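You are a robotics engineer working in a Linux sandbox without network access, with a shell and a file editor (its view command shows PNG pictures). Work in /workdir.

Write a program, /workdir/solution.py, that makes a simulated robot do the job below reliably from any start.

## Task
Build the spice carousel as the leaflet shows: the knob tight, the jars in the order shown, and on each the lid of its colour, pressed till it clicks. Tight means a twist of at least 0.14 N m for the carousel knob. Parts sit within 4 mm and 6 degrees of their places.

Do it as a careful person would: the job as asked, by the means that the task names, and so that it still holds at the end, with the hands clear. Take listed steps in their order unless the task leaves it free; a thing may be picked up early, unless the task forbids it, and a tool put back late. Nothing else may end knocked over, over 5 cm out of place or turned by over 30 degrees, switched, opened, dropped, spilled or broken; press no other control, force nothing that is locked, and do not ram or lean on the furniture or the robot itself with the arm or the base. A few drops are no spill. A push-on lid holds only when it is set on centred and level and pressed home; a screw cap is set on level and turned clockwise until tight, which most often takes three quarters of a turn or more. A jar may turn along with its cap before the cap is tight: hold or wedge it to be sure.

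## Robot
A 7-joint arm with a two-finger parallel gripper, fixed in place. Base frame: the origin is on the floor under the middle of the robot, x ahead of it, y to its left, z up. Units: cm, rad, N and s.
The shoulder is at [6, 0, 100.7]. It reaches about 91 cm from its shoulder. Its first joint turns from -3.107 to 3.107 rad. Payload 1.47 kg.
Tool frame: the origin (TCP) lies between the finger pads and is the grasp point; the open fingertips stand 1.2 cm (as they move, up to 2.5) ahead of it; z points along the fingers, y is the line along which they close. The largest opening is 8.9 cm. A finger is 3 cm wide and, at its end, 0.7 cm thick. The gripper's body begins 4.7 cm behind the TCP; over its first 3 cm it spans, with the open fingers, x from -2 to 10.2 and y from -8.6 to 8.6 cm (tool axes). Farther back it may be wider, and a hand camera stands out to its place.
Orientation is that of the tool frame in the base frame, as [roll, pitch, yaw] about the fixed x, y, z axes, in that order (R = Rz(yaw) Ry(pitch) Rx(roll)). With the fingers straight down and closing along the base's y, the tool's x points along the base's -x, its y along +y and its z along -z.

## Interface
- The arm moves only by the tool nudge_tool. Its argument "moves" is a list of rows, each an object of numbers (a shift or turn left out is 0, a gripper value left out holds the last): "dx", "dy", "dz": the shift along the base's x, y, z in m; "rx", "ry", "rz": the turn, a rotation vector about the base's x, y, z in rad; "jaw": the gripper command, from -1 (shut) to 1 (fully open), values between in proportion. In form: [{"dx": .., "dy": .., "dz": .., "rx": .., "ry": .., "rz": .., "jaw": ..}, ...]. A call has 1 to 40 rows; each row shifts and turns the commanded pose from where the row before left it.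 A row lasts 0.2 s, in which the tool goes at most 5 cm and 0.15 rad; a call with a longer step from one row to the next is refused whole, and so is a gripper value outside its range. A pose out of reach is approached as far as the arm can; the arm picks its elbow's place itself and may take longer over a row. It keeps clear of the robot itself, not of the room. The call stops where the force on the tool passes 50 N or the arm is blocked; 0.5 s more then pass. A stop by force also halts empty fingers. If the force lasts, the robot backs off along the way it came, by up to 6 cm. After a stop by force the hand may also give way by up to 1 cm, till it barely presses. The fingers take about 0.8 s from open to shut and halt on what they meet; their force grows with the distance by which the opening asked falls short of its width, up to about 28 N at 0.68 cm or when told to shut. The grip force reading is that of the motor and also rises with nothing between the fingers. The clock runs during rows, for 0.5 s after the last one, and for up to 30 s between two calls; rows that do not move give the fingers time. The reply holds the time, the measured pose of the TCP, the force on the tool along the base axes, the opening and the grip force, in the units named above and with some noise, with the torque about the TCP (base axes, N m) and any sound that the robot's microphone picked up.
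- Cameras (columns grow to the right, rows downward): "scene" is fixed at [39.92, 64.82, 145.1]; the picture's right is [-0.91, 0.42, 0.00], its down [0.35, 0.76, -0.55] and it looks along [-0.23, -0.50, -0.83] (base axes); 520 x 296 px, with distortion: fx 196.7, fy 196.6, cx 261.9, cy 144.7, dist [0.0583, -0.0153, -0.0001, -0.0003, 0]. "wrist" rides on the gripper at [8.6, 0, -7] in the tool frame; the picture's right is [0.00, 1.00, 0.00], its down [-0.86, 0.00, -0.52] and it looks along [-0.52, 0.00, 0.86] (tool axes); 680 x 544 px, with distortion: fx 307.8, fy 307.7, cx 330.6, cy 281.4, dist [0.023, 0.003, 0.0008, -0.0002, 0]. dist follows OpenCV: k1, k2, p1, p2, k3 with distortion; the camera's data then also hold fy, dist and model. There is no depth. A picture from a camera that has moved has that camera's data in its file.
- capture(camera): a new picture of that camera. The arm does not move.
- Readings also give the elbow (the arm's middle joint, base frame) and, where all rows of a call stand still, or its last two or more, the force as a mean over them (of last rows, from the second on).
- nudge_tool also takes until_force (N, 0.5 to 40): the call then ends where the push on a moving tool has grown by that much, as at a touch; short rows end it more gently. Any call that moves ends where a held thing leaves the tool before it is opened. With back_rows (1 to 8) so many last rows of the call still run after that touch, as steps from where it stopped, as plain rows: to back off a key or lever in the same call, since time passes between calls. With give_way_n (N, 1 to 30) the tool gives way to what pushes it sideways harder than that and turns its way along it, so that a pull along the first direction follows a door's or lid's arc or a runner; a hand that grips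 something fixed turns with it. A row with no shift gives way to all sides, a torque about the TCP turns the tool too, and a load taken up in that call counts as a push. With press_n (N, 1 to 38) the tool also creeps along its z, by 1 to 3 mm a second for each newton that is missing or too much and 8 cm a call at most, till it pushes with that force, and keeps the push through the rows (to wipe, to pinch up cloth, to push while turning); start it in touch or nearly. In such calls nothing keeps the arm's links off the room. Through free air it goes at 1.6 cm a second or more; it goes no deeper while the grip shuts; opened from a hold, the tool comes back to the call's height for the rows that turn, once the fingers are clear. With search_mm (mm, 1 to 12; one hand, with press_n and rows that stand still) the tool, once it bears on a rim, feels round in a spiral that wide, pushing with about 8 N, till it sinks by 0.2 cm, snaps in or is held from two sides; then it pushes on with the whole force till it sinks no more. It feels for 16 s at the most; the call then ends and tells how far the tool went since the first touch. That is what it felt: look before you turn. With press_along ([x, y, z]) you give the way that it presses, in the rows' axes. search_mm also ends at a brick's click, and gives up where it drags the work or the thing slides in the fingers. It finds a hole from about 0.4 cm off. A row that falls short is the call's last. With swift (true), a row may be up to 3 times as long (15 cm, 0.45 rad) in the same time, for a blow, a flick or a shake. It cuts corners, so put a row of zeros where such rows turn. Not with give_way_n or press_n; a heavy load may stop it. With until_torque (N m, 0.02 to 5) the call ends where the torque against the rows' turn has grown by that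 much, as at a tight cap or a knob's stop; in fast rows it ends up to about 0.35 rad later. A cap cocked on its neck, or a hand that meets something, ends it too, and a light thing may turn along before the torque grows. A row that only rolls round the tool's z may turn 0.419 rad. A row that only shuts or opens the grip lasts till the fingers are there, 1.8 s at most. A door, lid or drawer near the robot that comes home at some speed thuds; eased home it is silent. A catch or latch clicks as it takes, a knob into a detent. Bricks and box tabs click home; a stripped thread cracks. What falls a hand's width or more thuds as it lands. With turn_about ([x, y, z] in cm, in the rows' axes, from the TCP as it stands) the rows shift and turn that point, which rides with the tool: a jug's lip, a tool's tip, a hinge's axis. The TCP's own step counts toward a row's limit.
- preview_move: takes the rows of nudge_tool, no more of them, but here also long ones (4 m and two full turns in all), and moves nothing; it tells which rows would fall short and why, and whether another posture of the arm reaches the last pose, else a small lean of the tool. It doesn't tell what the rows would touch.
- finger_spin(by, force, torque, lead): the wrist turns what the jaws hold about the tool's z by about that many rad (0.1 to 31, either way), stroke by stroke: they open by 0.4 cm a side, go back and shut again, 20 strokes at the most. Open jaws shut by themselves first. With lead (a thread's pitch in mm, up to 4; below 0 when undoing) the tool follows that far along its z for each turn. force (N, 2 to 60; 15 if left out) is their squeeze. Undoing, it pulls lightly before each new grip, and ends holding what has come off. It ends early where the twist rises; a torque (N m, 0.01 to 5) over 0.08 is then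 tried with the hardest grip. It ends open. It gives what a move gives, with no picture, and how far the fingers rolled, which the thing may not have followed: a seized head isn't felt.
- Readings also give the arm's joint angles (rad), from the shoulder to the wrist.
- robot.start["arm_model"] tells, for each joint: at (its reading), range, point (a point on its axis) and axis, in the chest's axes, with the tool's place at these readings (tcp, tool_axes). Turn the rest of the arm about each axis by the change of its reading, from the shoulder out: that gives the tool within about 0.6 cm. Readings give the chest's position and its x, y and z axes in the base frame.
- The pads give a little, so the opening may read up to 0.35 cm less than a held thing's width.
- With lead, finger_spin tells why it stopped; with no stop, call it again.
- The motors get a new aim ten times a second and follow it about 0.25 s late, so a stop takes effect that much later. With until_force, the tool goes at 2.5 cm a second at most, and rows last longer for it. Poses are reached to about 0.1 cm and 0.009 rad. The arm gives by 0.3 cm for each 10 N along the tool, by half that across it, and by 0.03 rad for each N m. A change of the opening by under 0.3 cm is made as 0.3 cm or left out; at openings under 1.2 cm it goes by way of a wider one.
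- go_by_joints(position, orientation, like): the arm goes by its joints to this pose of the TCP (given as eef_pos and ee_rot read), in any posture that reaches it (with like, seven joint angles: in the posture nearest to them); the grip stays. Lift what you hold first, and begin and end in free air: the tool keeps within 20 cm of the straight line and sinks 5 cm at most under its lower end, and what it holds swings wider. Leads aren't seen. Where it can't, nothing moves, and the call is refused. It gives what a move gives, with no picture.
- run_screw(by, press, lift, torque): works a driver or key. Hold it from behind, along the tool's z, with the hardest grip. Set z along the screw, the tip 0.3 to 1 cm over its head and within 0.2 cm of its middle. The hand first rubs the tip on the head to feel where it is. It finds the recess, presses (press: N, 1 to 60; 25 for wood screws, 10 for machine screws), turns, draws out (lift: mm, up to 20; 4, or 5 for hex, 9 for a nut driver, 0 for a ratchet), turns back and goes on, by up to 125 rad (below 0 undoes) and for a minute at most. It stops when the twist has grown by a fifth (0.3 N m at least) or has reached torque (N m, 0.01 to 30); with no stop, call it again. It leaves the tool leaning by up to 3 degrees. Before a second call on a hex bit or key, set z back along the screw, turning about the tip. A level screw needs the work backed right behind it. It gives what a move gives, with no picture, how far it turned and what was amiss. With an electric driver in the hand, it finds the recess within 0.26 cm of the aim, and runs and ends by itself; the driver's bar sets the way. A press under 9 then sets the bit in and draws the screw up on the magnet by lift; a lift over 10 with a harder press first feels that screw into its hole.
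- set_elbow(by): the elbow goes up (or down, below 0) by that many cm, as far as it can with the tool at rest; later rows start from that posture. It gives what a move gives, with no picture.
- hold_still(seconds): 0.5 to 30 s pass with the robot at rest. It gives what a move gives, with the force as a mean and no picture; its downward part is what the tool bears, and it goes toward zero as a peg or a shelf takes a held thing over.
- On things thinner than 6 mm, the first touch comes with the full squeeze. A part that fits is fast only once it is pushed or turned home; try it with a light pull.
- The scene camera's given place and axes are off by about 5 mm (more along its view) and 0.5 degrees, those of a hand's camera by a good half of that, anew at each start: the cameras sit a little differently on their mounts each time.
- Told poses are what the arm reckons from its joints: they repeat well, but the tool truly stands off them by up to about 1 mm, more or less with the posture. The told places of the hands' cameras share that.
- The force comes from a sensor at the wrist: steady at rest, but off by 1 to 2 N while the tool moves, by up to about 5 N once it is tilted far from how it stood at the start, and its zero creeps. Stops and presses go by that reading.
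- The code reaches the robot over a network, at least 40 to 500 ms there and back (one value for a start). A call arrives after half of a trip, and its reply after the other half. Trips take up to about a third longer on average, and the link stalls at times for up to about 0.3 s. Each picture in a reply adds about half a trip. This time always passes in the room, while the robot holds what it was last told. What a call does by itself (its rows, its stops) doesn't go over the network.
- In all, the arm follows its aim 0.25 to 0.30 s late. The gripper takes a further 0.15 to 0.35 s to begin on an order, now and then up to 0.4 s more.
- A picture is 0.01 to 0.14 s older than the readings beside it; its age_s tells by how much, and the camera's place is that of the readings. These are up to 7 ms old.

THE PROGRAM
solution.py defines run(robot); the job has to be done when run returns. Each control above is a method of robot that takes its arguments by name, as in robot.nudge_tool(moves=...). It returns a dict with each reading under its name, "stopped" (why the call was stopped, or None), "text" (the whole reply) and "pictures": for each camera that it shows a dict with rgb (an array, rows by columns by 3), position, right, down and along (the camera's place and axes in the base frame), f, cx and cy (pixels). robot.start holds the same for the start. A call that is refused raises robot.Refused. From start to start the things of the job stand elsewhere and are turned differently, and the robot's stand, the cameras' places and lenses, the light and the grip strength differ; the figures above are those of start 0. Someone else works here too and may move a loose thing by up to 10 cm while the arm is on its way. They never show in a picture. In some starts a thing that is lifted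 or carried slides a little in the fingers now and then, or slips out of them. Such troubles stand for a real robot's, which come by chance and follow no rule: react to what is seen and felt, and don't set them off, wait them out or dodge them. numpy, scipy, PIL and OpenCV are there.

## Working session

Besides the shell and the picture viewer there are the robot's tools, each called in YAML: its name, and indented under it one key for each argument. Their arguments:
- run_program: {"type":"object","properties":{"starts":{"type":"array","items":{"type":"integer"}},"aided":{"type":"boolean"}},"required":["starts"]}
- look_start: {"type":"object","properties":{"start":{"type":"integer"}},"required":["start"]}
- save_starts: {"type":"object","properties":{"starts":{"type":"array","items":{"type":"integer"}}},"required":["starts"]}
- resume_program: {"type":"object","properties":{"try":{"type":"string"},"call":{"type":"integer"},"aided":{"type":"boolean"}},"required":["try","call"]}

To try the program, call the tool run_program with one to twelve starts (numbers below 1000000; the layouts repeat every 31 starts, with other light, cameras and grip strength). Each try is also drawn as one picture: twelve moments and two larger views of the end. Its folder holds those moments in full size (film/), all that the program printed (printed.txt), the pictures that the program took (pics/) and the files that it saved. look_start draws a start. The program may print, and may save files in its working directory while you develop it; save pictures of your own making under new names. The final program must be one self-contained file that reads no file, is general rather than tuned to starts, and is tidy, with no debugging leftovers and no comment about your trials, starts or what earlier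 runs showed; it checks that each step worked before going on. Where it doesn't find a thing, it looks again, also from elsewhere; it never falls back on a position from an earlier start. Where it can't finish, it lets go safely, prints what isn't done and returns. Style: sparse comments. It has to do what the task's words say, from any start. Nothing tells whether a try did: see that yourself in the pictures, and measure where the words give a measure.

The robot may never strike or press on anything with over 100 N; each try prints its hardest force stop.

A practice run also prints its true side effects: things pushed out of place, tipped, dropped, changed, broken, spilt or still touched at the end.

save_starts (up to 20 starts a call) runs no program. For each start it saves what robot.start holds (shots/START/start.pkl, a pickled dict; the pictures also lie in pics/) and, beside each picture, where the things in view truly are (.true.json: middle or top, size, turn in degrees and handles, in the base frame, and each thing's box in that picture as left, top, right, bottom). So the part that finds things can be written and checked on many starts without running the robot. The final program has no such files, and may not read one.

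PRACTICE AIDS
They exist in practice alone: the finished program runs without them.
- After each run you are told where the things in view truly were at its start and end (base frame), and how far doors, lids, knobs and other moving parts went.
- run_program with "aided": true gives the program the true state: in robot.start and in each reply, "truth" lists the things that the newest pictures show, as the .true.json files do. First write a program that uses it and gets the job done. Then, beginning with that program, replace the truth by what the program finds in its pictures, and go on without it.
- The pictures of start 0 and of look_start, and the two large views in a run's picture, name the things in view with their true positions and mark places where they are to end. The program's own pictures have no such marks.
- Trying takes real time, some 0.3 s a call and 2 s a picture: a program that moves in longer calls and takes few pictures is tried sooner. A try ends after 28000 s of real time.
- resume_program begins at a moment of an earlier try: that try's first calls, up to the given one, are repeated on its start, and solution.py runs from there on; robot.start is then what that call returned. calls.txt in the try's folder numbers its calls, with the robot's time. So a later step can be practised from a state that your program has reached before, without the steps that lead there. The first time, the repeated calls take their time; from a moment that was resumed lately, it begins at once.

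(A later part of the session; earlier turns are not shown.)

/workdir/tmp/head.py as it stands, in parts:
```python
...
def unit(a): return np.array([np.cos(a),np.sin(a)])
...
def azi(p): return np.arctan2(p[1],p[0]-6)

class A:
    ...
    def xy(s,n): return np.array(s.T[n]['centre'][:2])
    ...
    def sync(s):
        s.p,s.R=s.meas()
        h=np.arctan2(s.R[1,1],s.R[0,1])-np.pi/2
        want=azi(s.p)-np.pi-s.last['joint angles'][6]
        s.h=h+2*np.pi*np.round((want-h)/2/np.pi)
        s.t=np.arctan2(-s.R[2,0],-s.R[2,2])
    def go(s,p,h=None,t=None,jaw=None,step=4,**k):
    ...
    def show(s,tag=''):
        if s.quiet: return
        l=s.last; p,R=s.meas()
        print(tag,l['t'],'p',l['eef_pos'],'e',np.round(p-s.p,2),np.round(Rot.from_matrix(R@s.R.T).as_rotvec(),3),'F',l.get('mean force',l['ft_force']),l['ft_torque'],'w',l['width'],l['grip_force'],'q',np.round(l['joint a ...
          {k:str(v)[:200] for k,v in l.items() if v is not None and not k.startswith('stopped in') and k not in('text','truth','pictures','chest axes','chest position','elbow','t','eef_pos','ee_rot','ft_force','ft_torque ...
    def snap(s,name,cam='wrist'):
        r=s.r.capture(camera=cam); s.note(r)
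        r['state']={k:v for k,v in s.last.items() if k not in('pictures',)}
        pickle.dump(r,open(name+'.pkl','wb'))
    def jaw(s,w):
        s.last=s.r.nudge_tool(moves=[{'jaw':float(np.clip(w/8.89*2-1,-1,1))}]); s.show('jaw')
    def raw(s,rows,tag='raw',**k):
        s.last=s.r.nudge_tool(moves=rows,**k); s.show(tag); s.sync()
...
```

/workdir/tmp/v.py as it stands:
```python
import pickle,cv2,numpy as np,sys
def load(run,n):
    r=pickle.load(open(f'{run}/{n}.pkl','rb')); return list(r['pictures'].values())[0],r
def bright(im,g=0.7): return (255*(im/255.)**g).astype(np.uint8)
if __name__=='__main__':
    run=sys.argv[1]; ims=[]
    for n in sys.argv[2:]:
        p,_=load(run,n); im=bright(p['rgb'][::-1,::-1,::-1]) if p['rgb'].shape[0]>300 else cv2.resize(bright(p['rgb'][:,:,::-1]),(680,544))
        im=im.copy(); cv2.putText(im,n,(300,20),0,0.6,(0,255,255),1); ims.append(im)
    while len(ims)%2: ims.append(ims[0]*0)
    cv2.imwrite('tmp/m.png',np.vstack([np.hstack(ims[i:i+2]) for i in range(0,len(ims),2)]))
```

run_program:
  starts: [0]
  aided: true

```text
start 0: the program ran to its end; ended at 76 s after 50 calls; force stops 0; side effects: none; picture: runs/009_start0/film.png
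truly, at the start (base frame, cm): carousel base middle [46.9, 48.5, 81.3], turned 135.0 degrees; bamboo turntable middle [28.3, 67.9, 76.0], turned 24.0 degrees; bamboo jar ring middle [61.9, 35.7, 75.5], turned 36.0 degrees; steel sleeve middle [38.0, 40.0, 76.3], turned -135.0 degrees; red spice jar middle [28.1, 40.8, 77.5], turned -70.0 degrees; yellow spice jar middle [22.1, 36.8, 77.5], turned -59.0 degrees; green spice jar middle [7.1, 58.4, 77.5], turned 14.0 degrees; orange spice jar middle [24.4, 47.8, 77.5], turned 75.0 degrees; blue spice jar middle [12.7, 47.0, 77.5], turned -118.0 degrees; black spice jar middle [17.0, 53.4, 77.5], turned -32.0 degrees; carousel knob middle [40.5, 22.4, 75.6], turned -33.0 degrees; red jar lid middle [48.8, 24.9, 74.8], turned -13.0 degrees; yellow jar lid middle [55.7, 18.3, 74.8], turned 4.0 degrees; green jar lid middle [35.5, 34.1, 74.8], turned 69.0 degrees; orange jar lid middle [32.8, 24.1, 74.8], turned 0.0 degrees; blue jar lid middle [45.4, 11.5, 74.8], turned -23.0 degrees
truly, at the end (base frame, cm): carousel base middle [46.9, 48.5, 81.3], turned 135.0 degrees; bamboo turntable middle [46.9, 48.6, 77.8], turned 2.0 degrees; bamboo jar ring middle [46.9, 48.6, 81.3], turned 53.0 degrees; steel sleeve middle [46.9, 48.5, 85.1], turned -137.0 degrees; red spice jar middle [28.1, 40.8, 77.5], turned -70.0 degrees; yellow spice jar middle [22.1, 36.8, 77.5], turned -59.0 degrees; green spice jar middle [7.1, 58.4, 77.5], turned 14.0 degrees; orange spice jar middle [24.4, 47.8, 77.5], turned 75.0 degrees; blue spice jar middle [12.7, 47.0, 77.5], turned -118.0 degrees; black spice jar middle [17.0, 53.4, 77.5], turned -32.0 degrees; red jar lid middle [48.8, 24.9, 74.8], turned -13.0 degrees; yellow jar lid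 middle [55.7, 18.3, 74.8], turned 4.0 degrees; green jar lid middle [35.5, 34.1, 74.8], turned 69.0 degrees; orange jar lid middle [32.8, 24.1, 74.8], turned 0.0 degrees; blue jar lid middle [45.4, 11.5, 74.8], turned -23.0 degrees; black jar lid middle [25.8, 30.0, 74.8], turned 63.0 degrees
t sank and bears again, or is held from two sides; the commanded pose is now the measured one
 51.8 p [46.49, 48.0, 83.4] e [ 0.   -0.01  0.55] [-0.004 -0.005  0.001] F [-0.2, -0.1, 0.7] [-0.06, 0.03, -0.01] w 2.59 27.8 q [ 1.29 -0.41 -0.39] {'stopped': "stopped in row 1: the force on the tool changed by as much as was asked; the commanded pose now lies on the row's line, as far along as the tool got"}
jaw 53.7 p [46.49, 48.01, 83.4] e [0.   0.01 0.  ] [0. 0. 0.] F [-0.04, 0.32, 0.16] [-0.06, 0.01, -0.02] w 5.0 0.0 q [ 1.29 -0.4  -0.39] {}
 55.2 p [46.44, 47.95, 96.93] e [-0.05 -0.05 -0.07] [-0.001  0.002  0.001] F [-0.2, 0.3, 0.3] [-0.06, -0.01, -0.01] w 5.0 0.1 q [ 1.41 -0.58 -0.18] {}
 58.7 p [37.96, 39.99, 78.61] e [-0.04 -0.01  0.01] [-0.003  0.     0.001] F [-0.4, 0.3, -0.3] [-0.05, -0.05, 0.01] w 5.8 0.0 q [ 1.42 -0.54 -0.26] {}
settle 59.6 p [38.03, 40.04, 78.58] e [ 0.03  0.04 -0.02] [-0.001 -0.001  0.001] F [-0.1, 0.3, 0.0] [-0.05, -0.01, 0.0] w 5.8 0.1 q [ 1.42 -0.54 -0.26] {}
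jaw 61.4 p [38.03, 40.04, 78.58] e [ 0.03  0.04 -0.02] [-0.001 -0.001  0.001] F [-0.04, 0.2, -0.02] [-0.06, -0.02, 0.0] w 2.38 28.0 q [ 1.42 -0.54 -0.26] {}
 63.5 p [38.04, 39.91, 96.95] e [ 0.04 -0.09 -0.05] [-0.001 -0.001  0.001] F [0.1, 0.3, -0.8] [-0.04, 0.02, 0.01] w 2.38 27.8 q [ 1.47 -0.61 -0.08] {}
 65.0 p [46.96, 48.53, 97.05] e [0.06 0.03 0.05] [-0.003  0.     0.005] F [0.2, 0.2, 0.0] [-0.04, 0.01, 0.01] w 2.38 28.4 q [ 1.24 -0.58 -0.18] {}
 66.1 p [46.91, 48.49, 93.83] e [ 0.01 -0.01 -0.07] [-0.003  0.     0.005] F [-0.1, 0.1, -0.6] [-0.01, 0.0, 0.0] w 2.38 27.9 q [ 1.25 -0.57 -0.19] {}
settle 67.0 p [46.93, 48.49, 93.97] e [ 0.03 -0.01  0.07] [-0.004 -0.001  0.005] F [0.0, 0.2, -0.5] [-0.03, 0.01, 0.0] w 2.38 27.7 q [ 1.25 -0.57 -0.19] {}
 69.7 p [46.93, 48.53, 90.3] e [0.03 0.03 0.  ] [-0.002 -0.003  0.005] F [0.7, 0.3, -0.5] [-0.05, -0.03, 0.01] w 2.38 28.3 q [ 1.25 -0.55 -0.2 ] {}
 72.1 p [46.94, 48.55, 87.39] e [0.04 0.05 0.49] [-0.002 -0.003  0.005] F [0.0, 0.3, 0.3] [0.0, -0.06, 0.0] w 2.38 28.0 q [ 1.26 -0.56 -0.22] {'stopped': "stopped in row 4: the force on the tool changed by as much as was asked; the commanded pose now lies on the row's line, as far along as the tool got"}
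jaw 74.0 p [46.94, 48.55, 87.39] e [0. 0. 0.] [0. 0. 0.] F [-0.16, 0.13, 0.03] [0.01, -0.02, 0.0] w 4.97 0.1 q [ 1.26 -0.56 -0.22] {}
 75.5 p [46.98, 48.5, 97.03] e [ 0.04 -0.05  0.03] [ 0.004  0.004 -0.008] F [0.0, -0.1, -0.1] [-0.01, 0.0, 0.0] w 4.97 0.0 q [ 1.22 -0.56 -0.18] {}
```

```bash
cd /workdir; head -42 runs/009_start0/printed.txt | grep -v -E "^(ee_rot|ft_|width|grip_|joint|elbow|chest|t:|eef)" | cut -c1-220; python3 tmp/v.py runs/009_start0 turntable_pre turntable_in ring_over sleeve_over
```

```text
 7.4 p [28.12, 67.26, 77.93] e [ 0.03 -0.01 -0.01] [ 0.    -0.003  0.002] F [0.1, 0.4, 0.0] [-0.05, 0.0, 0.0] w 5.8 0.0 q [ 1.45 -0.18 -0.42] {}
settle 8.4 p [28.12, 67.25, 77.95] e [ 0.03 -0.02  0.01] [ 0.    -0.003  0.002] F [0.3, 0.5, 0.1] [-0.06, 0.03, 0.01] w 5.8 0.0 q [ 1.45 -0.18 -0.42] {}
jaw 10.2 p [28.05, 67.28, 77.95] e [-0.04  0.01  0.01] [ 0.    -0.003  0.002] F [0.26, 0.37, 0.13] [-0.07, 0.06, 0.01] w 2.81 27.8 q [ 1.46 -0.18 -0.42] {}
 12.4 p [28.08, 67.24, 96.96] e [-0.01 -0.03  0.02] [-0.    -0.003 -0.   ] F [0.6, 0.2, -1.6] [-0.05, 0.07, 0.04] w 2.81 27.7 q [ 1.62 -0.44 -0.24] {}
 14.5 p [46.35, 48.08, 96.94] e [-0.12  0.09 -0.  ] [ 0.     0.004 -0.001] F [-0.4, 0.8, -1.3] [-0.11, -0.01, -0.05] w 2.81 27.5 q [ 1.49 -0.64 -0.25] {}
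 15.5 p [46.51, 48.0, 93.28] e [0.04 0.01 0.04] [ 0.002  0.002 -0.001] F [0.2, 0.3, -1.5] [-0.06, 0.03, 0.0] w 2.81 27.9 q [ 1.43 -0.57 -0.32] {}
settle 16.4 p [46.43, 48.03, 93.2] e [-0.04  0.04 -0.04] [ 0.     0.004 -0.   ] F [0.1, 0.2, -1.4] [-0.03, 0.02, 0.01] w 2.81 28.4 q [ 1.43 -0.57 -0.32] {}
 19.1 p [46.44, 47.96, 89.56] e [-0.03 -0.03 -0.08] [ 0.     0.004 -0.   ] F [0.4, 0.4, -1.5] [-0.08, 0.05, 0.0] w 2.81 28.1 q [ 1.36 -0.47 -0.4 ] {}
 24.2 p [46.49, 48.0, 79.75] e [0.02 0.01 0.51] [ 0.001  0.001 -0.   ] F [-0.1, -0.4, 0.1] [-0.07, -0.05, -0.02] w 2.81 27.5 q [ 1.08 -0.13 -0.61] {'stopped': "stopped in row 11: the force on the tool changed by as much 
jaw 25.9 p [46.5, 48.01, 79.75] e [0.01 0.01 0.  ] [0. 0. 0.] F [0.0, 0.02, 0.2] [-0.03, 0.0, 0.0] w 5.04 0.1 q [ 1.08 -0.13 -0.61] {}
 27.6 p [46.4, 47.99, 96.95] e [-0.09 -0.01 -0.05] [-0.001  0.002 -0.001] F [-0.2, 0.0, 0.3] [-0.02, 0.01, 0.0] w 5.04 0.0 q [ 1.44 -0.58 -0.22] {}
 31.4 p [61.19, 35.29, 77.48] e [-0.11 -0.03 -0.07] [-0.002  0.002  0.   ] F [0.0, 0.4, 0.2] [-0.06, 0.02, -0.02] w 5.72 0.0 q [ 0.94 -0.35 -0.55] {}
settle 32.3 p [61.37, 35.32, 77.62] e [0.07 0.   0.07] [-0.002  0.002  0.   ] F [0.0, 0.3, 0.0] [-0.05, 0.0, -0.01] w 5.72 0.1 q [ 0.94 -0.36 -0.55] {}
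jaw 34.7 p [61.36, 35.33, 77.62] e [0.06 0.01 0.07] [-0.002  0.002  0.   ] F [0.07, 0.47, 0.08] [-0.02, 0.08, -0.03] w 2.59 28.0 q [ 0.94 -0.36 -0.55] {}
 36.8 p [61.38, 35.31, 97.6] e [ 0.08 -0.01  0.05] [-0.002  0.004  0.003] F [0.1, 0.3, -0.2] [-0.06, 0.03, 0.0] w 2.59 28.0 q [ 1.16 -0.68 -0.26] {}
 38.5 p [46.53, 47.9, 97.62] e [ 0.09 -0.06  0.07] [ 0.002 -0.    -0.006] F [0.3, -0.3, -0.8] [0.02, 0.04, 0.03] w 2.59 27.4 q [ 1.45 -0.62 -0.19] {}
 39.7 p [46.58, 47.95, 92.87] e [ 0.14 -0.01  0.02] [ 0.002 -0.    -0.006] F [0.1, 0.2, -0.9] [-0.03, 0.01, 0.0] w 2.59 27.9 q [ 1.4  -0.56 -0.25] {}
settle 40.6 p [46.34, 47.96, 92.85] e [-0.1  0.   0. ] [ 0.002 -0.    -0.004] F [-0.2, 0.3, -0.7] [-0.04, -0.02, -0.02] w 2.59 27.5 q [ 1.4  -0.56 -0.25] {}
 42.8 p [46.38, 48.02, 91.11] e [-0.06  0.06  1.86] [ 0.002 -0.    -0.004] F [-0.2, 0.6, 0.3] [-0.05, -0.01, -0.02] w 2.59 28.0 q [ 1.41 -0.56 -0.29] {'stopped': "stopped in row 6: the force on the tool changed by as muc
raw 50.6 p [46.49, 48.01, 83.4] e [ 0.11 -0.01 -7.71] [-0.009 -0.002 -0.002] F [-0.12, -0.21, 0.92] [-0.05, -0.01, -0.02] w 2.59 28.3 q [ 1.29 -0.41 -0.4 ] {'stopped': 'stopped in row 3: it sank and bears again, or is he
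mean force: [-0.12, -0.21, 0.92]
the tool went since the first touch: [0.07, -0.02, -7.68]
stopped in row 3: it sank and bears again, or is held from two sides; the commanded pose is now the measured one
 51.8 p [46.49, 48.0, 83.4] e [ 0.   -0.01  0.55] [-0.004 -0.005  0.001] F [-0.2, -0.1, 0.7] [-0.06, 0.03, -0.01] w 2.59 27.8 q [ 1.29 -0.41 -0.39] {'stopped': "stopped in row 1: the force on the tool changed by as much 
jaw 53.7 p [46.49, 48.01, 83.4] e [0.   0.01 0.  ] [0. 0. 0.] F [-0.04, 0.32, 0.16] [-0.06, 0.01, -0.02] w 5.0 0.0 q [ 1.29 -0.4  -0.39] {}
 55.2 p [46.44, 47.95, 96.93] e [-0.05 -0.05 -0.07] [-0.001  0.002  0.001] F [-0.2, 0.3, 0.3] [-0.06, -0.01, -0.01] w 5.0 0.1 q [ 1.41 -0.58 -0.18] {}
 58.7 p [37.96, 39.99, 78.61] e [-0.04 -0.01  0.01] [-0.003  0.     0.001] F [-0.4, 0.3, -0.3] [-0.05, -0.05, 0.01] w 5.8 0.0 q [ 1.42 -0.54 -0.26] {}
settle 59.6 p [38.03, 40.04, 78.58] e [ 0.03  0.04 -0.02] [-0.001 -0.001  0.001] F [-0.1, 0.3, 0.0] [-0.05, -0.01, 0.0] w 5.8 0.1 q [ 1.42 -0.54 -0.26] {}
jaw 61.4 p [38.03, 40.04, 78.58] e [ 0.03  0.04 -0.02] [-0.001 -0.001  0.001] F [-0.04, 0.2, -0.02] [-0.06, -0.02, 0.0] w 2.38 28.0 q [ 1.42 -0.54 -0.26] {}
 63.5 p [38.04, 39.91, 96.95] e [ 0.04 -0.09 -0.05] [-0.001 -0.001  0.001] F [0.1, 0.3, -0.8] [-0.04, 0.02, 0.01] w 2.38 27.8 q [ 1.47 -0.61 -0.08] {}
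```

View /workdir/tmp/m.png

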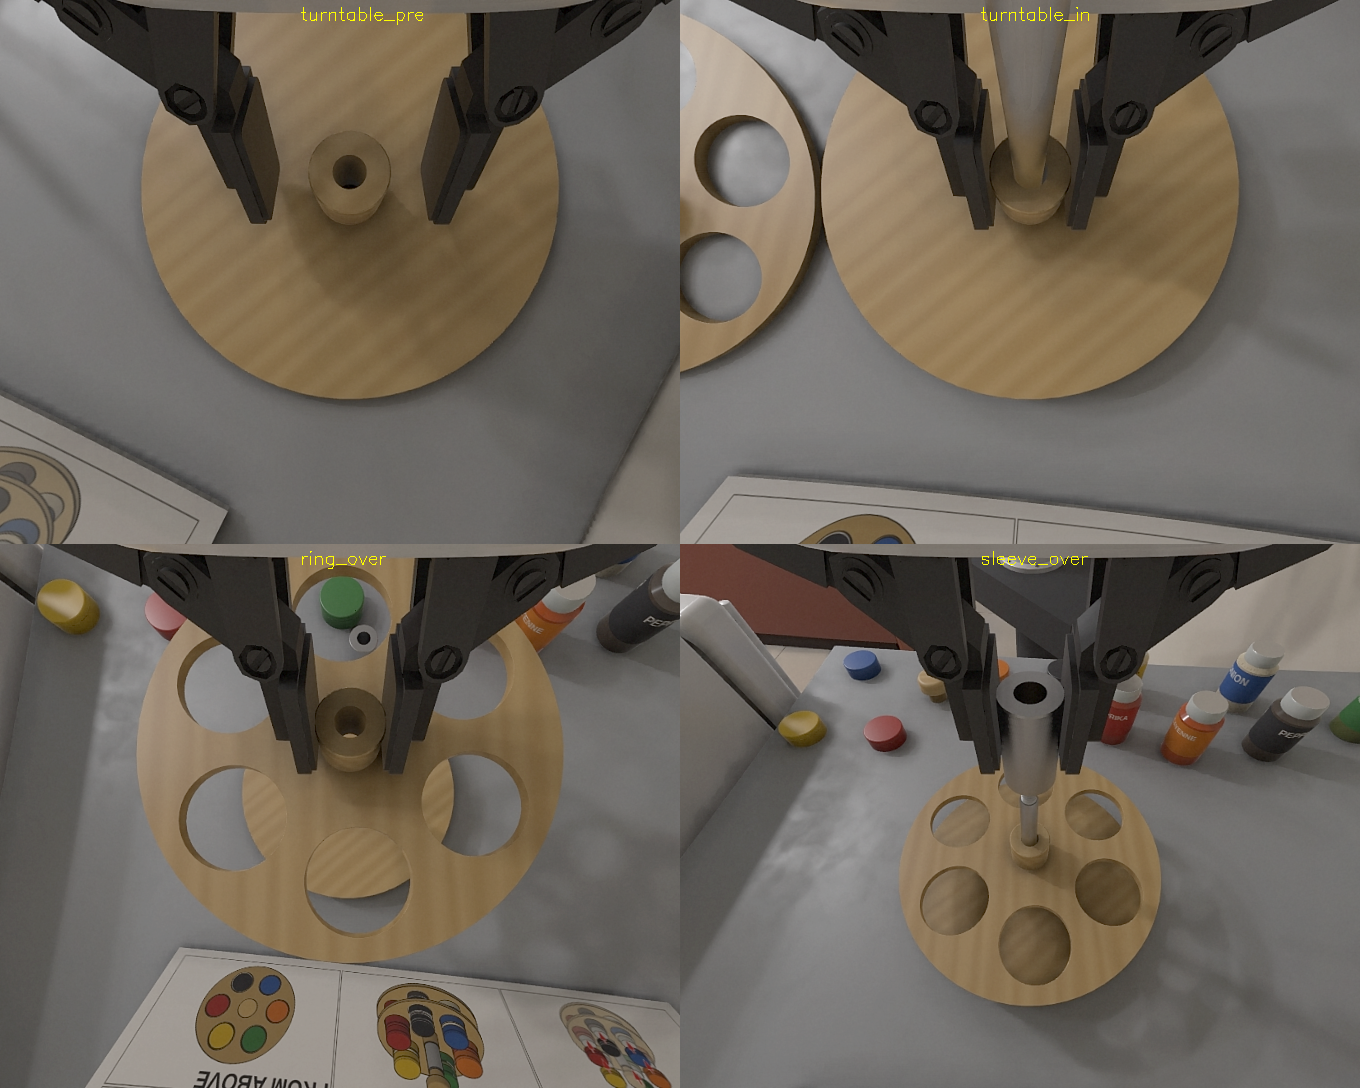

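```bash
cd /workdir; cat tmp/head.py > solution.py; cat >> solution.py <<'E'
def run(robot):
    a=A(robot)
    H=97
    b=np.array([46.9,48.5]); k=np.array([40.5,22.4])
    a.quiet=True
    h=azi(k)+np.pi
    a.go([*k,H],h,0,jaw=0.3)
    a.go([*k,Z+1.4+2.4]); a.jaw(0)
    a.snap('knob_grip')
    a.quiet=False
    a.go([*k,H]); a.go([*b,H],azi(b)+np.pi)
    a.go([*b,Z+14.7+3.8+0.5]); a.snap('knob_over')
    a.go([*b,Z+14.7+3.8-1.5],until_force=3,step=0.3)
    a.snap('knob_on')
    for i in range(3):
        a.last=robot.finger_spin(by=12,force=15,torque=0.2,lead=1.25); a.show('spin'); a.sync()
        a.snap(f'spin{i}')
        if a.last['stopped']: break
E
```

```text
(no output)
```

resume_program:
  try: "runs/009_start0"
  call: 50
  aided: true

```text
start 0: the program ran to its end; ended at 239 s after 16 calls; force stops 0; side effects: none; picture: runs/010_start0/film.png
truly, at the start (base frame, cm): carousel base middle [46.9, 48.5, 81.3], turned 135.0 degrees; bamboo turntable middle [28.3, 67.9, 76.0], turned 24.0 degrees; bamboo jar ring middle [61.9, 35.7, 75.5], turned 36.0 degrees; steel sleeve middle [38.0, 40.0, 76.3], turned -135.0 degrees; red spice jar middle [28.1, 40.8, 77.5], turned -70.0 degrees; yellow spice jar middle [22.1, 36.8, 77.5], turned -59.0 degrees; green spice jar middle [7.1, 58.4, 77.5], turned 14.0 degrees; orange spice jar middle [24.4, 47.8, 77.5], turned 75.0 degrees; blue spice jar middle [12.7, 47.0, 77.5], turned -118.0 degrees; black spice jar middle [17.0, 53.4, 77.5], turned -32.0 degrees; carousel knob middle [40.5, 22.4, 75.6], turned -33.0 degrees; red jar lid middle [48.8, 24.9, 74.8], turned -13.0 degrees; yellow jar lid middle [55.7, 18.3, 74.8], turned 4.0 degrees; green jar lid middle [35.5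, 34.1, 74.8], turned 69.0 degrees; orange jar lid middle [32.8, 24.1, 74.8], turned 0.0 degrees; blue jar lid middle [45.4, 11.5, 74.8], turned -23.0 degrees
truly, at the end (base frame, cm): bamboo turntable middle [46.9, 48.6, 77.8], turned 2.0 degrees; bamboo jar ring middle [46.9, 48.6, 81.3], turned 53.0 degrees; steel sleeve middle [46.9, 48.5, 85.1], turned -137.0 degrees; red spice jar middle [28.1, 40.8, 77.5], turned -70.0 degrees; yellow spice jar middle [22.1, 36.8, 77.5], turned -59.0 degrees; green spice jar middle [7.1, 58.4, 77.5], turned 14.0 degrees; orange spice jar middle [24.4, 47.8, 77.5], turned 75.0 degrees; blue spice jar middle [12.7, 47.0, 77.5], turned -118.0 degrees; black spice jar middle [17.0, 53.4, 77.5], turned -32.0 degrees; carousel knob middle [46.9, 48.5, 89.2], turned 84.0 degrees; red jar lid middle [48.8, 24.9, 74.8], turned -13.0 degrees; green jar lid middle [35.5, 34.1, 74.8], turned 69.0 degrees; orange jar lid middle [32.8, 24.1, 74.8], turned 0.0 degrees; black jar lid middle [25.8, 30.0, 74.8], turned 63.0 degrees; carousel leaflet middle [59.3, 71.3, 87.3], turned -46.0 degrees
 83.5 p [40.51, 22.37, 96.95] e [ 0.01 -0.03 -0.05] [-0.    -0.003  0.004] F [-0.1, 0.1, 0.0] [-0.02, -0.01, 0.0] w 3.56 27.3 q [ 1.42 -0.78  0.18] {}
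 85.7 p [46.92, 48.53, 96.94] e [ 0.02  0.03 -0.06] [-0.001 -0.004  0.003] F [0.3, 0.2, 0.0] [-0.03, 0.01, 0.01] w 3.56 27.6 q [ 1.26 -0.62 -0.2 ] {}
 87.4 p [46.91, 48.61, 93.11] e [0.01 0.11 0.11] [ 0.001 -0.003  0.003] F [-0.1, 0.0, 0.0] [-0.01, 0.0, 0.0] w 3.56 28.1 q [ 1.27 -0.6  -0.2 ] {}
 89.4 p [46.95, 48.52, 92.41] e [0.05 0.02 1.41] [-0.001 -0.004  0.003] F [-0.1, -0.3, 0.3] [-0.07, -0.03, 0.0] w 3.56 28.5 q [ 1.27 -0.6  -0.21] {'stopped': "stopped in row 5: the force on the tool changed by as much as was asked; the commanded pose now lies on the row's line, as far along as the tool got"}
spin 133.7 p [47.04, 48.46, 92.15] e [ 0.09 -0.06 -0.26] [-0.012 -0.005 -2.568] F [-0.1, 0.06, 0.05] [0.0, -0.01, 0.02] w 5.18 0.1 q [ 1.14 -0.4   2.42] {'fingers rolled': '12.008', 'strokes': '5'}
spin 186.6 p [47.01, 48.48, 92.15] e [-0.03  0.02  0.  ] [0.01  0.009 0.555] F [0.1, -0.2, 0.12] [0.01, 0.03, 0.02] w 5.26 0.0 q [ 0.95 -0.12  1.96] {'fingers rolled': '12.008', 'strokes': '5'}
spin 238.2 p [46.96, 48.5, 92.0] e [-0.05  0.02 -0.15] [0.011 0.006 0.571] F [-0.26, -0.15, 0.26] [0.0, -0.01, 0.01] w 5.18 0.0 q [0.85 0.03 1.44] {'fingers rolled': '12.008', 'strokes': '5'}
```

```bash
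cd /workdir; python3 tmp/v.py runs/010_start0 knob_over knob_on spin0 spin2; python3 -c "
import pickle
for n in ('knob_on','spin0','spin1','spin2'):
    r=pickle.load(open(f'runs/010_start0/{n}.pkl','rb')); print([t for t in r['truth'] if 'knob' in t['name'] or 'leaflet' in t['name']])
print(r['state']['text'])
"
```

```text
[{'name': 'carousel knob', 'centre': [46.9, 48.6, 90.2], 'size': [3.6, 3.6, 3.2], 'yaw': -16.0, 'tilt': 0, 'foot_top_z': [88.6, 91.8]}]
[{'name': 'carousel knob', 'centre': [46.9, 48.5, 89.7], 'size': [3.6, 3.6, 3.2], 'yaw': 19.0, 'tilt': 0, 'foot_top_z': [88.1, 91.3]}]
[{'name': 'carousel knob', 'centre': [46.9, 48.5, 89.4], 'size': [3.6, 3.6, 3.2], 'yaw': 51.0, 'tilt': 0, 'foot_top_z': [87.8, 91.0]}]
[{'name': 'carousel knob', 'centre': [46.9, 48.5, 89.2], 'size': [3.6, 3.6, 3.2], 'yaw': 84.0, 'tilt': 0, 'foot_top_z': [87.6, 90.8]}]
t: 238.2
eef_pos: [46.96, 48.5, 92.0]
ee_rot: [3.126, 0.014, -0.569]
ft_force: [-0.1, -0.1, 0.2]
mean force: [-0.26, -0.15, 0.26]
ft_torque: [0.0, -0.01, 0.01]
width: 5.18
grip_force: 0.0
joint angles: [0.846, 0.63, 0.028, 1.292, -0.003, 1.239, 1.44]
elbow: [20.1, 16.2, 121.3]
chest position: [-0.0, 0.01, 100.71]
chest axes: [[1.0, 0.0, 0.0], [0.0, 1.0, 0.0], [0.0, 0.0, 1.0]]
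fingers rolled: 12.008
strokes: 5
```

View /workdir/tmp/m.png

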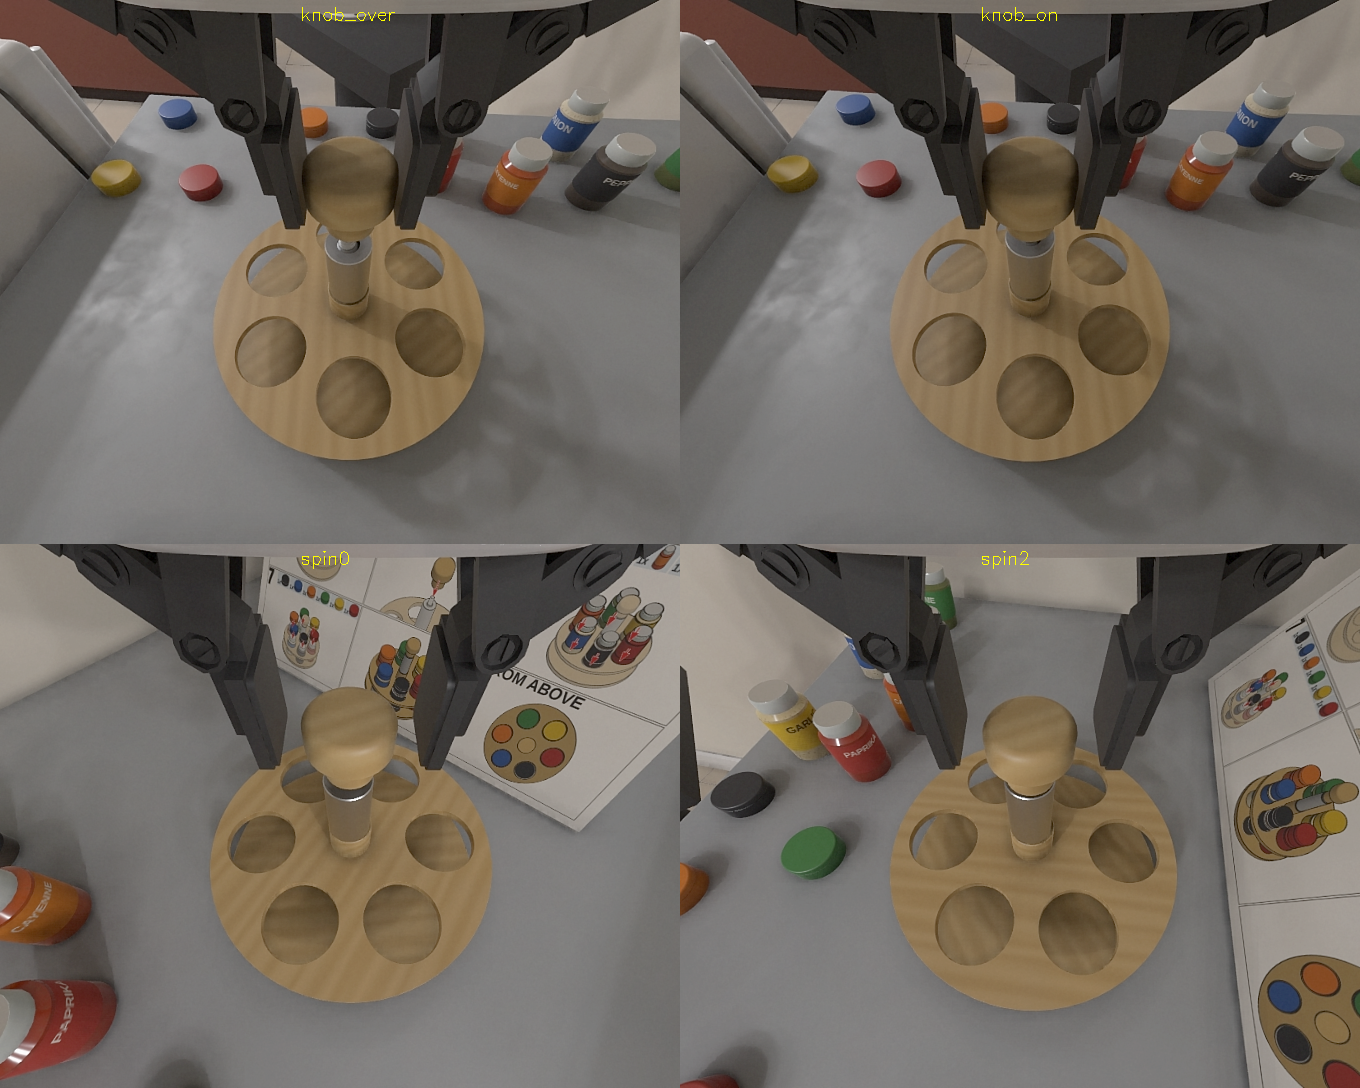

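```bash
cd /workdir; tail -3 runs/010_start0/calls.txt; cat tmp/head.py > solution.py; cat >> solution.py <<'E'
def run(robot):
    a=A(robot)
    H=101
    b=np.array([46.9,48.5])
    a.go([*b,91.4],azi(b)+np.pi,0)
    for i in range(3):
        a.last=robot.finger_spin(by=12,force=15,torque=0.2,lead=1.25); a.show('spin'); a.sync(); print(a.last['text'].split('chest axes')[1])
        if a.last['fingers rolled']<11.5: break
    a.snap('tight')
    a.go([*b,H],azi(b)+np.pi,0)
    a.snap('tight2')
    ang=np.radians(a.T['bamboo jar ring']['yaw']+180); print(a.T['carousel base'],a.T['carousel knob'])
    hole=b+5.9*unit(ang)
    for n,zg,z0 in (('red spice jar',7+0.6,2.6),('red jar lid',0.3+2.36,8.2)):
        k=a.xy(n); tag=n.split()[-1]
        a.quiet=True
        h=azi(k)+np.pi
        a.go([*k,H],h,0,jaw=0.5)
        a.go([*k,Z+zg]); a.quiet=False; a.jaw(0)
        a.snap(tag+'_grip')
        a.quiet=True
        a.go([*k,H]); a.go([*hole,H],ang+np.pi)
        a.quiet=False
        a.go([*hole,Z+zg+(7 if tag=='jar' else 10.2)]); a.snap(tag+'_over')
        a.go([*hole,Z+zg+z0-0.5],until_force=4,step=1)
        a.snap(tag+'_on')
        if tag=='lid':
            for f in (8,15,25):
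                a.raw([{}]*5,press_n=f,press_along=[0,0,-1]); a.snap(f'press{f}'); print(a.T[n])
        a.jaw(5.0)
        a.go([*a.p[:2],H]); a.snap(tag+'_after'); print(a.T[n])
E
```

```text
64 186.8 s capture
65 238.2 s finger_spin
66 238.4 s capture
```

resume_program:
  try: "runs/010_start0"
  call: 66
  aided: true

```text
start 0: the program crashed; ended at 273 s after 5 calls; force stops 0; side effects: none; picture: runs/011_start0/film.png
truly, at the start (base frame, cm): carousel base middle [46.9, 48.5, 81.3], turned 135.0 degrees; bamboo turntable middle [28.3, 67.9, 76.0], turned 24.0 degrees; bamboo jar ring middle [61.9, 35.7, 75.5], turned 36.0 degrees; steel sleeve middle [38.0, 40.0, 76.3], turned -135.0 degrees; red spice jar middle [28.1, 40.8, 77.5], turned -70.0 degrees; yellow spice jar middle [22.1, 36.8, 77.5], turned -59.0 degrees; green spice jar middle [7.1, 58.4, 77.5], turned 14.0 degrees; orange spice jar middle [24.4, 47.8, 77.5], turned 75.0 degrees; blue spice jar middle [12.7, 47.0, 77.5], turned -118.0 degrees; black spice jar middle [17.0, 53.4, 77.5], turned -32.0 degrees; carousel knob middle [40.5, 22.4, 75.6], turned -33.0 degrees; red jar lid middle [48.8, 24.9, 74.8], turned -13.0 degrees; yellow jar lid middle [55.7, 18.3, 74.8], turned 4.0 degrees; green jar lid middle [35.5, 34.1, 74.8], turned 69.0 degrees; orange jar lid middle [32.8, 24.1, 74.8], turned 0.0 degrees; blue jar lid middle [45.4, 11.5, 74.8], turned -23.0 degrees
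truly, at the end (base frame, cm): bamboo turntable middle [46.9, 48.6, 77.8], turned 2.0 degrees; bamboo jar ring middle [46.9, 48.6, 81.3], turned 53.0 degrees; steel sleeve middle [46.9, 48.5, 85.1], turned -137.0 degrees; red spice jar middle [28.1, 40.8, 77.5], turned -70.0 degrees; yellow spice jar middle [22.1, 36.8, 77.5], turned -59.0 degrees; green spice jar middle [7.1, 58.4, 77.5], turned 14.0 degrees; orange spice jar middle [24.4, 47.8, 77.5], turned 75.0 degrees; blue spice jar middle [12.7, 47.0, 77.5], turned -118.0 degrees; black spice jar middle [17.0, 53.4, 77.5], turned -32.0 degrees; carousel knob middle [46.9, 48.5, 89.1], turned 173.0 degrees; red jar lid middle [48.8, 24.9, 74.8], turned -13.0 degrees; yellow jar lid middle [55.7, 18.3, 74.8], turned 4.0 degrees; green jar lid middle [35.5, 34.1, 74.8], turned 69.0 degrees; orange jar lid middle [32.8, 24.1, 74.8], turned 0.0 degrees; blue jar lid middle [45.4, 11.5, 74.8], turned -23.0 degrees; black jar lid middle [25.8, 30.0, 74.8], turned 63.0 degrees
 242.6 p [46.92, 48.57, 91.49] e [0.02 0.07 0.09] [-0.003  0.007  0.003] F [-0.2, -0.1, 0.0] [-0.01, -0.02, 0.01] w 5.26 0.0 q [0.68 0.27 0.09] {}
spin 270.1 p [46.99, 48.45, 91.33] e [ 0.09 -0.05 -0.07] [-0.007  0.01  -0.648] F [-0.21, -0.12, 0.08] [0.04, -0.05, 0.01] w 5.33 0.0 q [0.75 0.17 0.7 ] {'stopped': 'the twist at the wrist rose to the torque asked for', 'fingers rolled': '4.573', 'strokes': '4'}
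: [[1.0, 0.0, 0.0], [0.0, 1.0, 0.0], [0.0, 0.0, 1.0]]
fingers rolled: 4.573
strokes: 4
stopped: the twist at the wrist rose to the torque asked for
 272.2 p [46.92, 48.54, 100.93] e [ 0.02  0.04 -0.07] [0.002 0.003 0.001] F [-0.2, -0.3, 0.2] [0.03, -0.03, 0.01] w 5.33 0.0 q [0.7  0.28 0.08] {}
Traceback (most recent call last):
  File "solution.py", line 72, in run
    ang=np.radians(a.T['bamboo jar ring']['yaw']+180); print(a.T['carousel base'],a.T['carousel knob'])
                                                             ~~~^^^^^^^^^^^^^^^^^
KeyError: 'carousel base'
```

```bash
cd /workdir; cat runs/011_start0/calls.txt | tail -6; cat tmp/head.py > solution.py; cat >> solution.py <<'E'
def run(robot):
    a=A(robot)
    H=101
    b=np.array([46.9,48.5])
    a.quiet=True
    a.go([*b,91.4]); a.jaw(0); a.quiet=False
    for i in range(3):
        a.raw([{'rz':-0.02}]*3+[{}]*3,until_torque=0.25)
        if a.last['stopped']: break
    a.jaw(5.3); a.quiet=True
    a.go([*b,H],azi(b)+np.pi,0)
    a.snap('tight2')
    print(a.T['bamboo jar ring'],a.T['carousel knob'])
    ang=np.radians(a.T['bamboo jar ring']['yaw']+180)
    hole=b+5.9*unit(ang+1.047)
    ang+=1.047
    for n,zg,z0 in (('red spice jar',7+0.6,2.6),('red jar lid',0.3+2.36,8.2)):
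        k=a.xy(n); tag=n.split()[-1]
        a.quiet=True
        h=azi(k)+np.pi
        a.go([*k,H],h,0,jaw=0.5)
        a.go([*k,Z+zg]); a.quiet=False; a.jaw(0)
        a.snap(tag+'_grip')
        a.quiet=True
        a.go([*k,H]); a.go([*hole,H],ang+np.pi)
        a.quiet=False
        a.go([*hole,Z+zg+(7 if tag=='jar' else 10.2)]); a.snap(tag+'_over')
        a.go([*hole,Z+zg+z0-0.5],until_force=4,step=1)
        a.snap(tag+'_on')
        if tag=='lid':
            for f in (8,15,25):
                a.raw([{}]*5,press_n=f,press_along=[0,0,-1]); a.snap(f'press{f}'); print(a.T[n])
        a.jaw(5.0)
        a.go([*a.p[:2],H]); a.snap(tag+'_after'); print(a.T[n])
E
```

```text
66 239.6 s capture
67 242.6 s nudge_tool
68 270.1 s finger_spin
69 270.2 s capture
70 272.2 s nudge_tool
71 272.4 s capture
```

resume_program:
  try: "runs/011_start0"
  call: 70
  aided: true

```text
start 0: the program ran to its end; ended at 335 s after 40 calls; force stops 0; side effects: none; picture: runs/012_start0/film.png
truly, at the start (base frame, cm): carousel base middle [46.9, 48.5, 81.3], turned 135.0 degrees; bamboo turntable middle [28.3, 67.9, 76.0], turned 24.0 degrees; bamboo jar ring middle [61.9, 35.7, 75.5], turned 36.0 degrees; steel sleeve middle [38.0, 40.0, 76.3], turned -135.0 degrees; red spice jar middle [28.1, 40.8, 77.5], turned -70.0 degrees; yellow spice jar middle [22.1, 36.8, 77.5], turned -59.0 degrees; green spice jar middle [7.1, 58.4, 77.5], turned 14.0 degrees; orange spice jar middle [24.4, 47.8, 77.5], turned 75.0 degrees; blue spice jar middle [12.7, 47.0, 77.5], turned -118.0 degrees; black spice jar middle [17.0, 53.4, 77.5], turned -32.0 degrees; carousel knob middle [40.5, 22.4, 75.6], turned -33.0 degrees; red jar lid middle [48.8, 24.9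, 74.8], turned -13.0 degrees; yellow jar lid middle [55.7, 18.3, 74.8], turned 4.0 degrees; green jar lid middle [35.5, 34.1, 74.8], turned 69.0 degrees; orange jar lid middle [32.8, 24.1, 74.8], turned 0.0 degrees; blue jar lid middle [45.4, 11.5, 74.8], turned -23.0 degrees
truly, at the end (base frame, cm): bamboo turntable middle [46.9, 48.6, 77.8], turned 2.0 degrees; bamboo jar ring middle [47.0, 48.6, 81.3], turned 54.0 degrees; steel sleeve middle [46.9, 48.6, 85.1], turned -136.0 degrees; red spice jar middle [49.4, 43.3, 80.1], turned 159.0 degrees; yellow spice jar middle [22.1, 36.8, 77.5], turned -59.0 degrees; green spice jar middle [7.1, 58.4, 77.5], turned 14.0 degrees; orange spice jar middle [24.4, 47.8, 77.5], turned 75.0 degrees; blue spice jar middle [12.7, 47.0, 77.5], turned -118.0 degrees; black spice jar middle [17.0, 53.4, 77.5], turned -32.0 degrees; carousel knob middle [46.9, 48.5, 89.1], turned 165.0 degrees; red jar lid middle [49.4, 43.3, 83.3], turned -111.0 degrees; green jar lid middle [35.5, 34.1, 74.8], turned 69.0 degrees; orange jar lid middle [32.8, 24.1, 74.8], turned 0.0 degrees; blue jar lid middle [45.4, 11.5, 74.8], turned -23.0 degrees; black jar lid middle [25.8, 30.0, 74.8], turned 63.0 degrees; carousel leaflet middle [59.3, 71.3, 87.3], turned -46.0 degrees
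stopped': "stopped in row 5: the force on the tool changed by as much as was asked; the commanded pose now lies on the row's line, as far along as the tool got"}
jaw 304.8 p [49.13, 43.06, 84.62] e [-0.06 -0.1  -0.02] [-0.001  0.002 -0.   ] F [0.05, 0.06, 0.07] [-0.02, 0.02, 0.02] w 4.97 0.0 q [0.69 0.12 2.02] {}
 306.6 p [49.14, 43.1, 100.93] e [-0.05 -0.06 -0.07] [-0.     0.001  0.002] F [0.1, -0.1, -0.3] [0.01, 0.02, 0.01] w 4.97 0.1 q [0.7  0.13 2.  ] {}
{'name': 'red spice jar', 'centre': [49.0, 43.1, 80.1], 'size': [4.2, 4.2, 7.0], 'yaw': 159.0, 'tilt': 0, 'foot_top_z': [76.6, 83.6]}
jaw 314.5 p [48.77, 24.87, 76.59] e [-0.03 -0.03 -0.07] [0.    0.003 0.007] F [0.2, -0.05, 0.18] [0.01, 0.04, 0.02] w 4.1 27.6 q [0.36 0.17 0.08] {}
 321.9 p [49.23, 43.11, 86.89] e [0.03 0.04 0.03] [ 0.002 -0.005  0.008] F [0.0, 0.1, 0.4] [-0.02, -0.01, 0.01] w 4.1 27.7 q [0.68 0.13 2.  ] {}
 323.9 p [49.2, 43.08, 85.14] e [-0.    0.01  0.78] [ 0.001 -0.003  0.008] F [0.1, 0.0, 0.6] [0.0, 0.0, 0.01] w 4.1 27.6 q [0.68 0.13 2.  ] {'stopped': "stopped in row 3: the force on the tool changed by as much as was asked; the commanded pose now lies on the row's line, as far along as the tool got"}
raw 326.0 p [49.23, 43.1, 85.12] e [ 0.03  0.02 -0.02] [ 0.003 -0.001 -0.   ] F [-1.54, -1.34, 6.71] [-0.05, 0.05, 0.01] w 4.1 27.5 q [0.68 0.13 2.  ] {}
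{'name': 'red jar lid', 'centre': [49.2, 43.2, 83.4], 'size': [4.2, 4.2, 1.7], 'yaw': -111.0, 'tilt': 0, 'foot_top_z': [82.5, 84.3]}
raw 328.1 p [49.29, 43.19, 85.11] e [ 0.06  0.09 -0.01] [ 0.003 -0.006 -0.001] F [-2.66, -3.18, 13.29] [-0.08, 0.08, 0.02] w 4.1 27.2 q [0.68 0.13 2.  ] {}
{'name': 'red jar lid', 'centre': [49.3, 43.2, 83.4], 'size': [4.2, 4.2, 1.7], 'yaw': -111.0, 'tilt': 1, 'foot_top_z': [82.5, 84.3]}
raw 330.1 p [49.34, 43.26, 85.03] e [ 0.05  0.07 -0.08] [0.002 0.001 0.   ] F [-5.12, -5.86, 22.59] [-0.23, 0.3, 0.05] w 4.1 27.8 q [0.68 0.13 2.  ] {'heard': 'snap'}
{'name': 'red jar lid', 'centre': [49.4, 43.3, 83.3], 'size': [4.2, 4.2, 1.7], 'yaw': -111.0, 'tilt': 0, 'foot_top_z': [82.4, 84.2]}
jaw 332.6 p [49.32, 43.25, 85.02] e [-0.02 -0.01 -0.01] [0.001 0.001 0.001] F [0.03, 0.01, 0.28] [-0.03, 0.02, 0.01] w 5.0 0.0 q [0.68 0.13 2.  ] {}
 335.0 p [49.23, 43.05, 99.1] e [-0.11 -0.21 -1.9 ] [-0.005  0.012 -0.008] F [-0.1, -0.1, 0.0] [0.01, -0.01, 0.02] w 5.0 0.0 q [0.69 0.13 1.99] {}
{'name': 'red jar lid', 'centre': [49.4, 43.3, 83.3], 'size': [4.2, 4.2, 1.7], 'yaw': -111.0, 'tilt': 0, 'foot_top_z': [82.4, 84.1]}
```

```bash
cd /workdir; head -12 runs/012_start0/printed.txt | cut -c1-260; python3 tmp/v.py runs/012_start0 jar_over jar_after lid_over lid_after; ls runs/012_start0/film
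```

```text
raw 278.6 p [46.9, 48.43, 91.42] e [ 0.   -0.07  0.02] [-0.001 -0.007 -0.049] F [2.44, -0.95, 0.05] [0.0, -0.05, 0.23] w 3.6 27.8 q [0.69 0.26 0.14] {}
raw 280.7 p [46.9, 48.43, 91.41] e [ 0.    0.   -0.01] [-0.002  0.001 -0.065] F [3.12, -0.48, 0.02] [-0.01, -0.1, 0.25] w 3.6 28.0 q [0.7  0.25 0.2 ] {}
raw 283.0 p [46.89, 48.44, 91.34] e [-0.01  0.01 -0.07] [ 0.001  0.001 -0.055] F [3.21, -0.49, 0.23] [0.01, -0.06, 0.29] w 3.6 27.7 q [0.7  0.24 0.26] {}
jaw 284.6 p [46.83, 48.46, 91.48] e [-0.06  0.02  0.14] [ 0.001  0.001 -0.009] F [1.19, -0.35, -0.54] [-0.01, 0.01, 0.02] w 5.33 0.1 q [0.7  0.24 0.26] {}
{'name': 'bamboo jar ring', 'centre': [46.9, 48.6, 81.3], 'size': [18.2, 17.9, 3.0], 'yaw': 53.0, 'tilt': 0, 'foot_top_z': [79.8, 82.8]} {'name': 'carousel knob', 'centre': [46.9, 48.5, 89.1], 'size': [3.6, 3.6, 3.2], 'yaw': 165.0, 'tilt': 0, 'foot_top_z': [87
jaw 292.2 p [28.06, 40.98, 81.91] e [-0.04  0.18  0.31] [ 0.009  0.01  -0.009] F [-0.68, 0.05, 2.6] [0.09, 0.14, 0.03] w 3.85 27.7 q [0.68 0.39 0.09] {}
 300.1 p [49.15, 43.06, 88.79] e [-0.05 -0.01  0.19] [-0.     0.001 -0.012] F [-0.2, -0.1, -0.8] [0.0, -0.02, 0.01] w 3.74 25.7 q [0.68 0.13 2.01] {}
 303.1 p [49.19, 43.16, 84.64] e [-0.01  0.09  0.94] [ 0.001 -0.001 -0.012] F [0.0, 0.1, 0.3] [0.02, -0.06, 0.02] w 3.74 25.6 q [0.69 0.12 2.02] {'stopped': "stopped in row 5: the force on the tool changed by as much as was asked; the commanded pose now lies o
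jaw 304.8 p [49.13, 43.06, 84.62] e [-0.06 -0.1  -0.02] [-0.001  0.002 -0.   ] F [0.05, 0.06, 0.07] [-0.02, 0.02, 0.02] w 4.97 0.0 q [0.69 0.12 2.02] {}
 306.6 p [49.14, 43.1, 100.93] e [-0.05 -0.06 -0.07] [-0.     0.001  0.002] F [0.1, -0.1, -0.3] [0.01, 0.02, 0.01] w 4.97 0.1 q [0.7  0.13 2.  ] {}
{'name': 'red spice jar', 'centre': [49.0, 43.1, 80.1], 'size': [4.2, 4.2, 7.0], 'yaw': 159.0, 'tilt': 0, 'foot_top_z': [76.6, 83.6]}
jaw 314.5 p [48.77, 24.87, 76.59] e [-0.03 -0.03 -0.07] [0.    0.003 0.007] F [0.2, -0.05, 0.18] [0.01, 0.04, 0.02] w 4.1 27.6 q [0.36 0.17 0.08] {}
00_239s.png
01_270s.png
02_270s.png
03_285s.png
04_285s.png
05_300s.png
06_300s.png
07_317s.png
08_317s.png
09_335s.png
10_335s.png
11_335s.png
```

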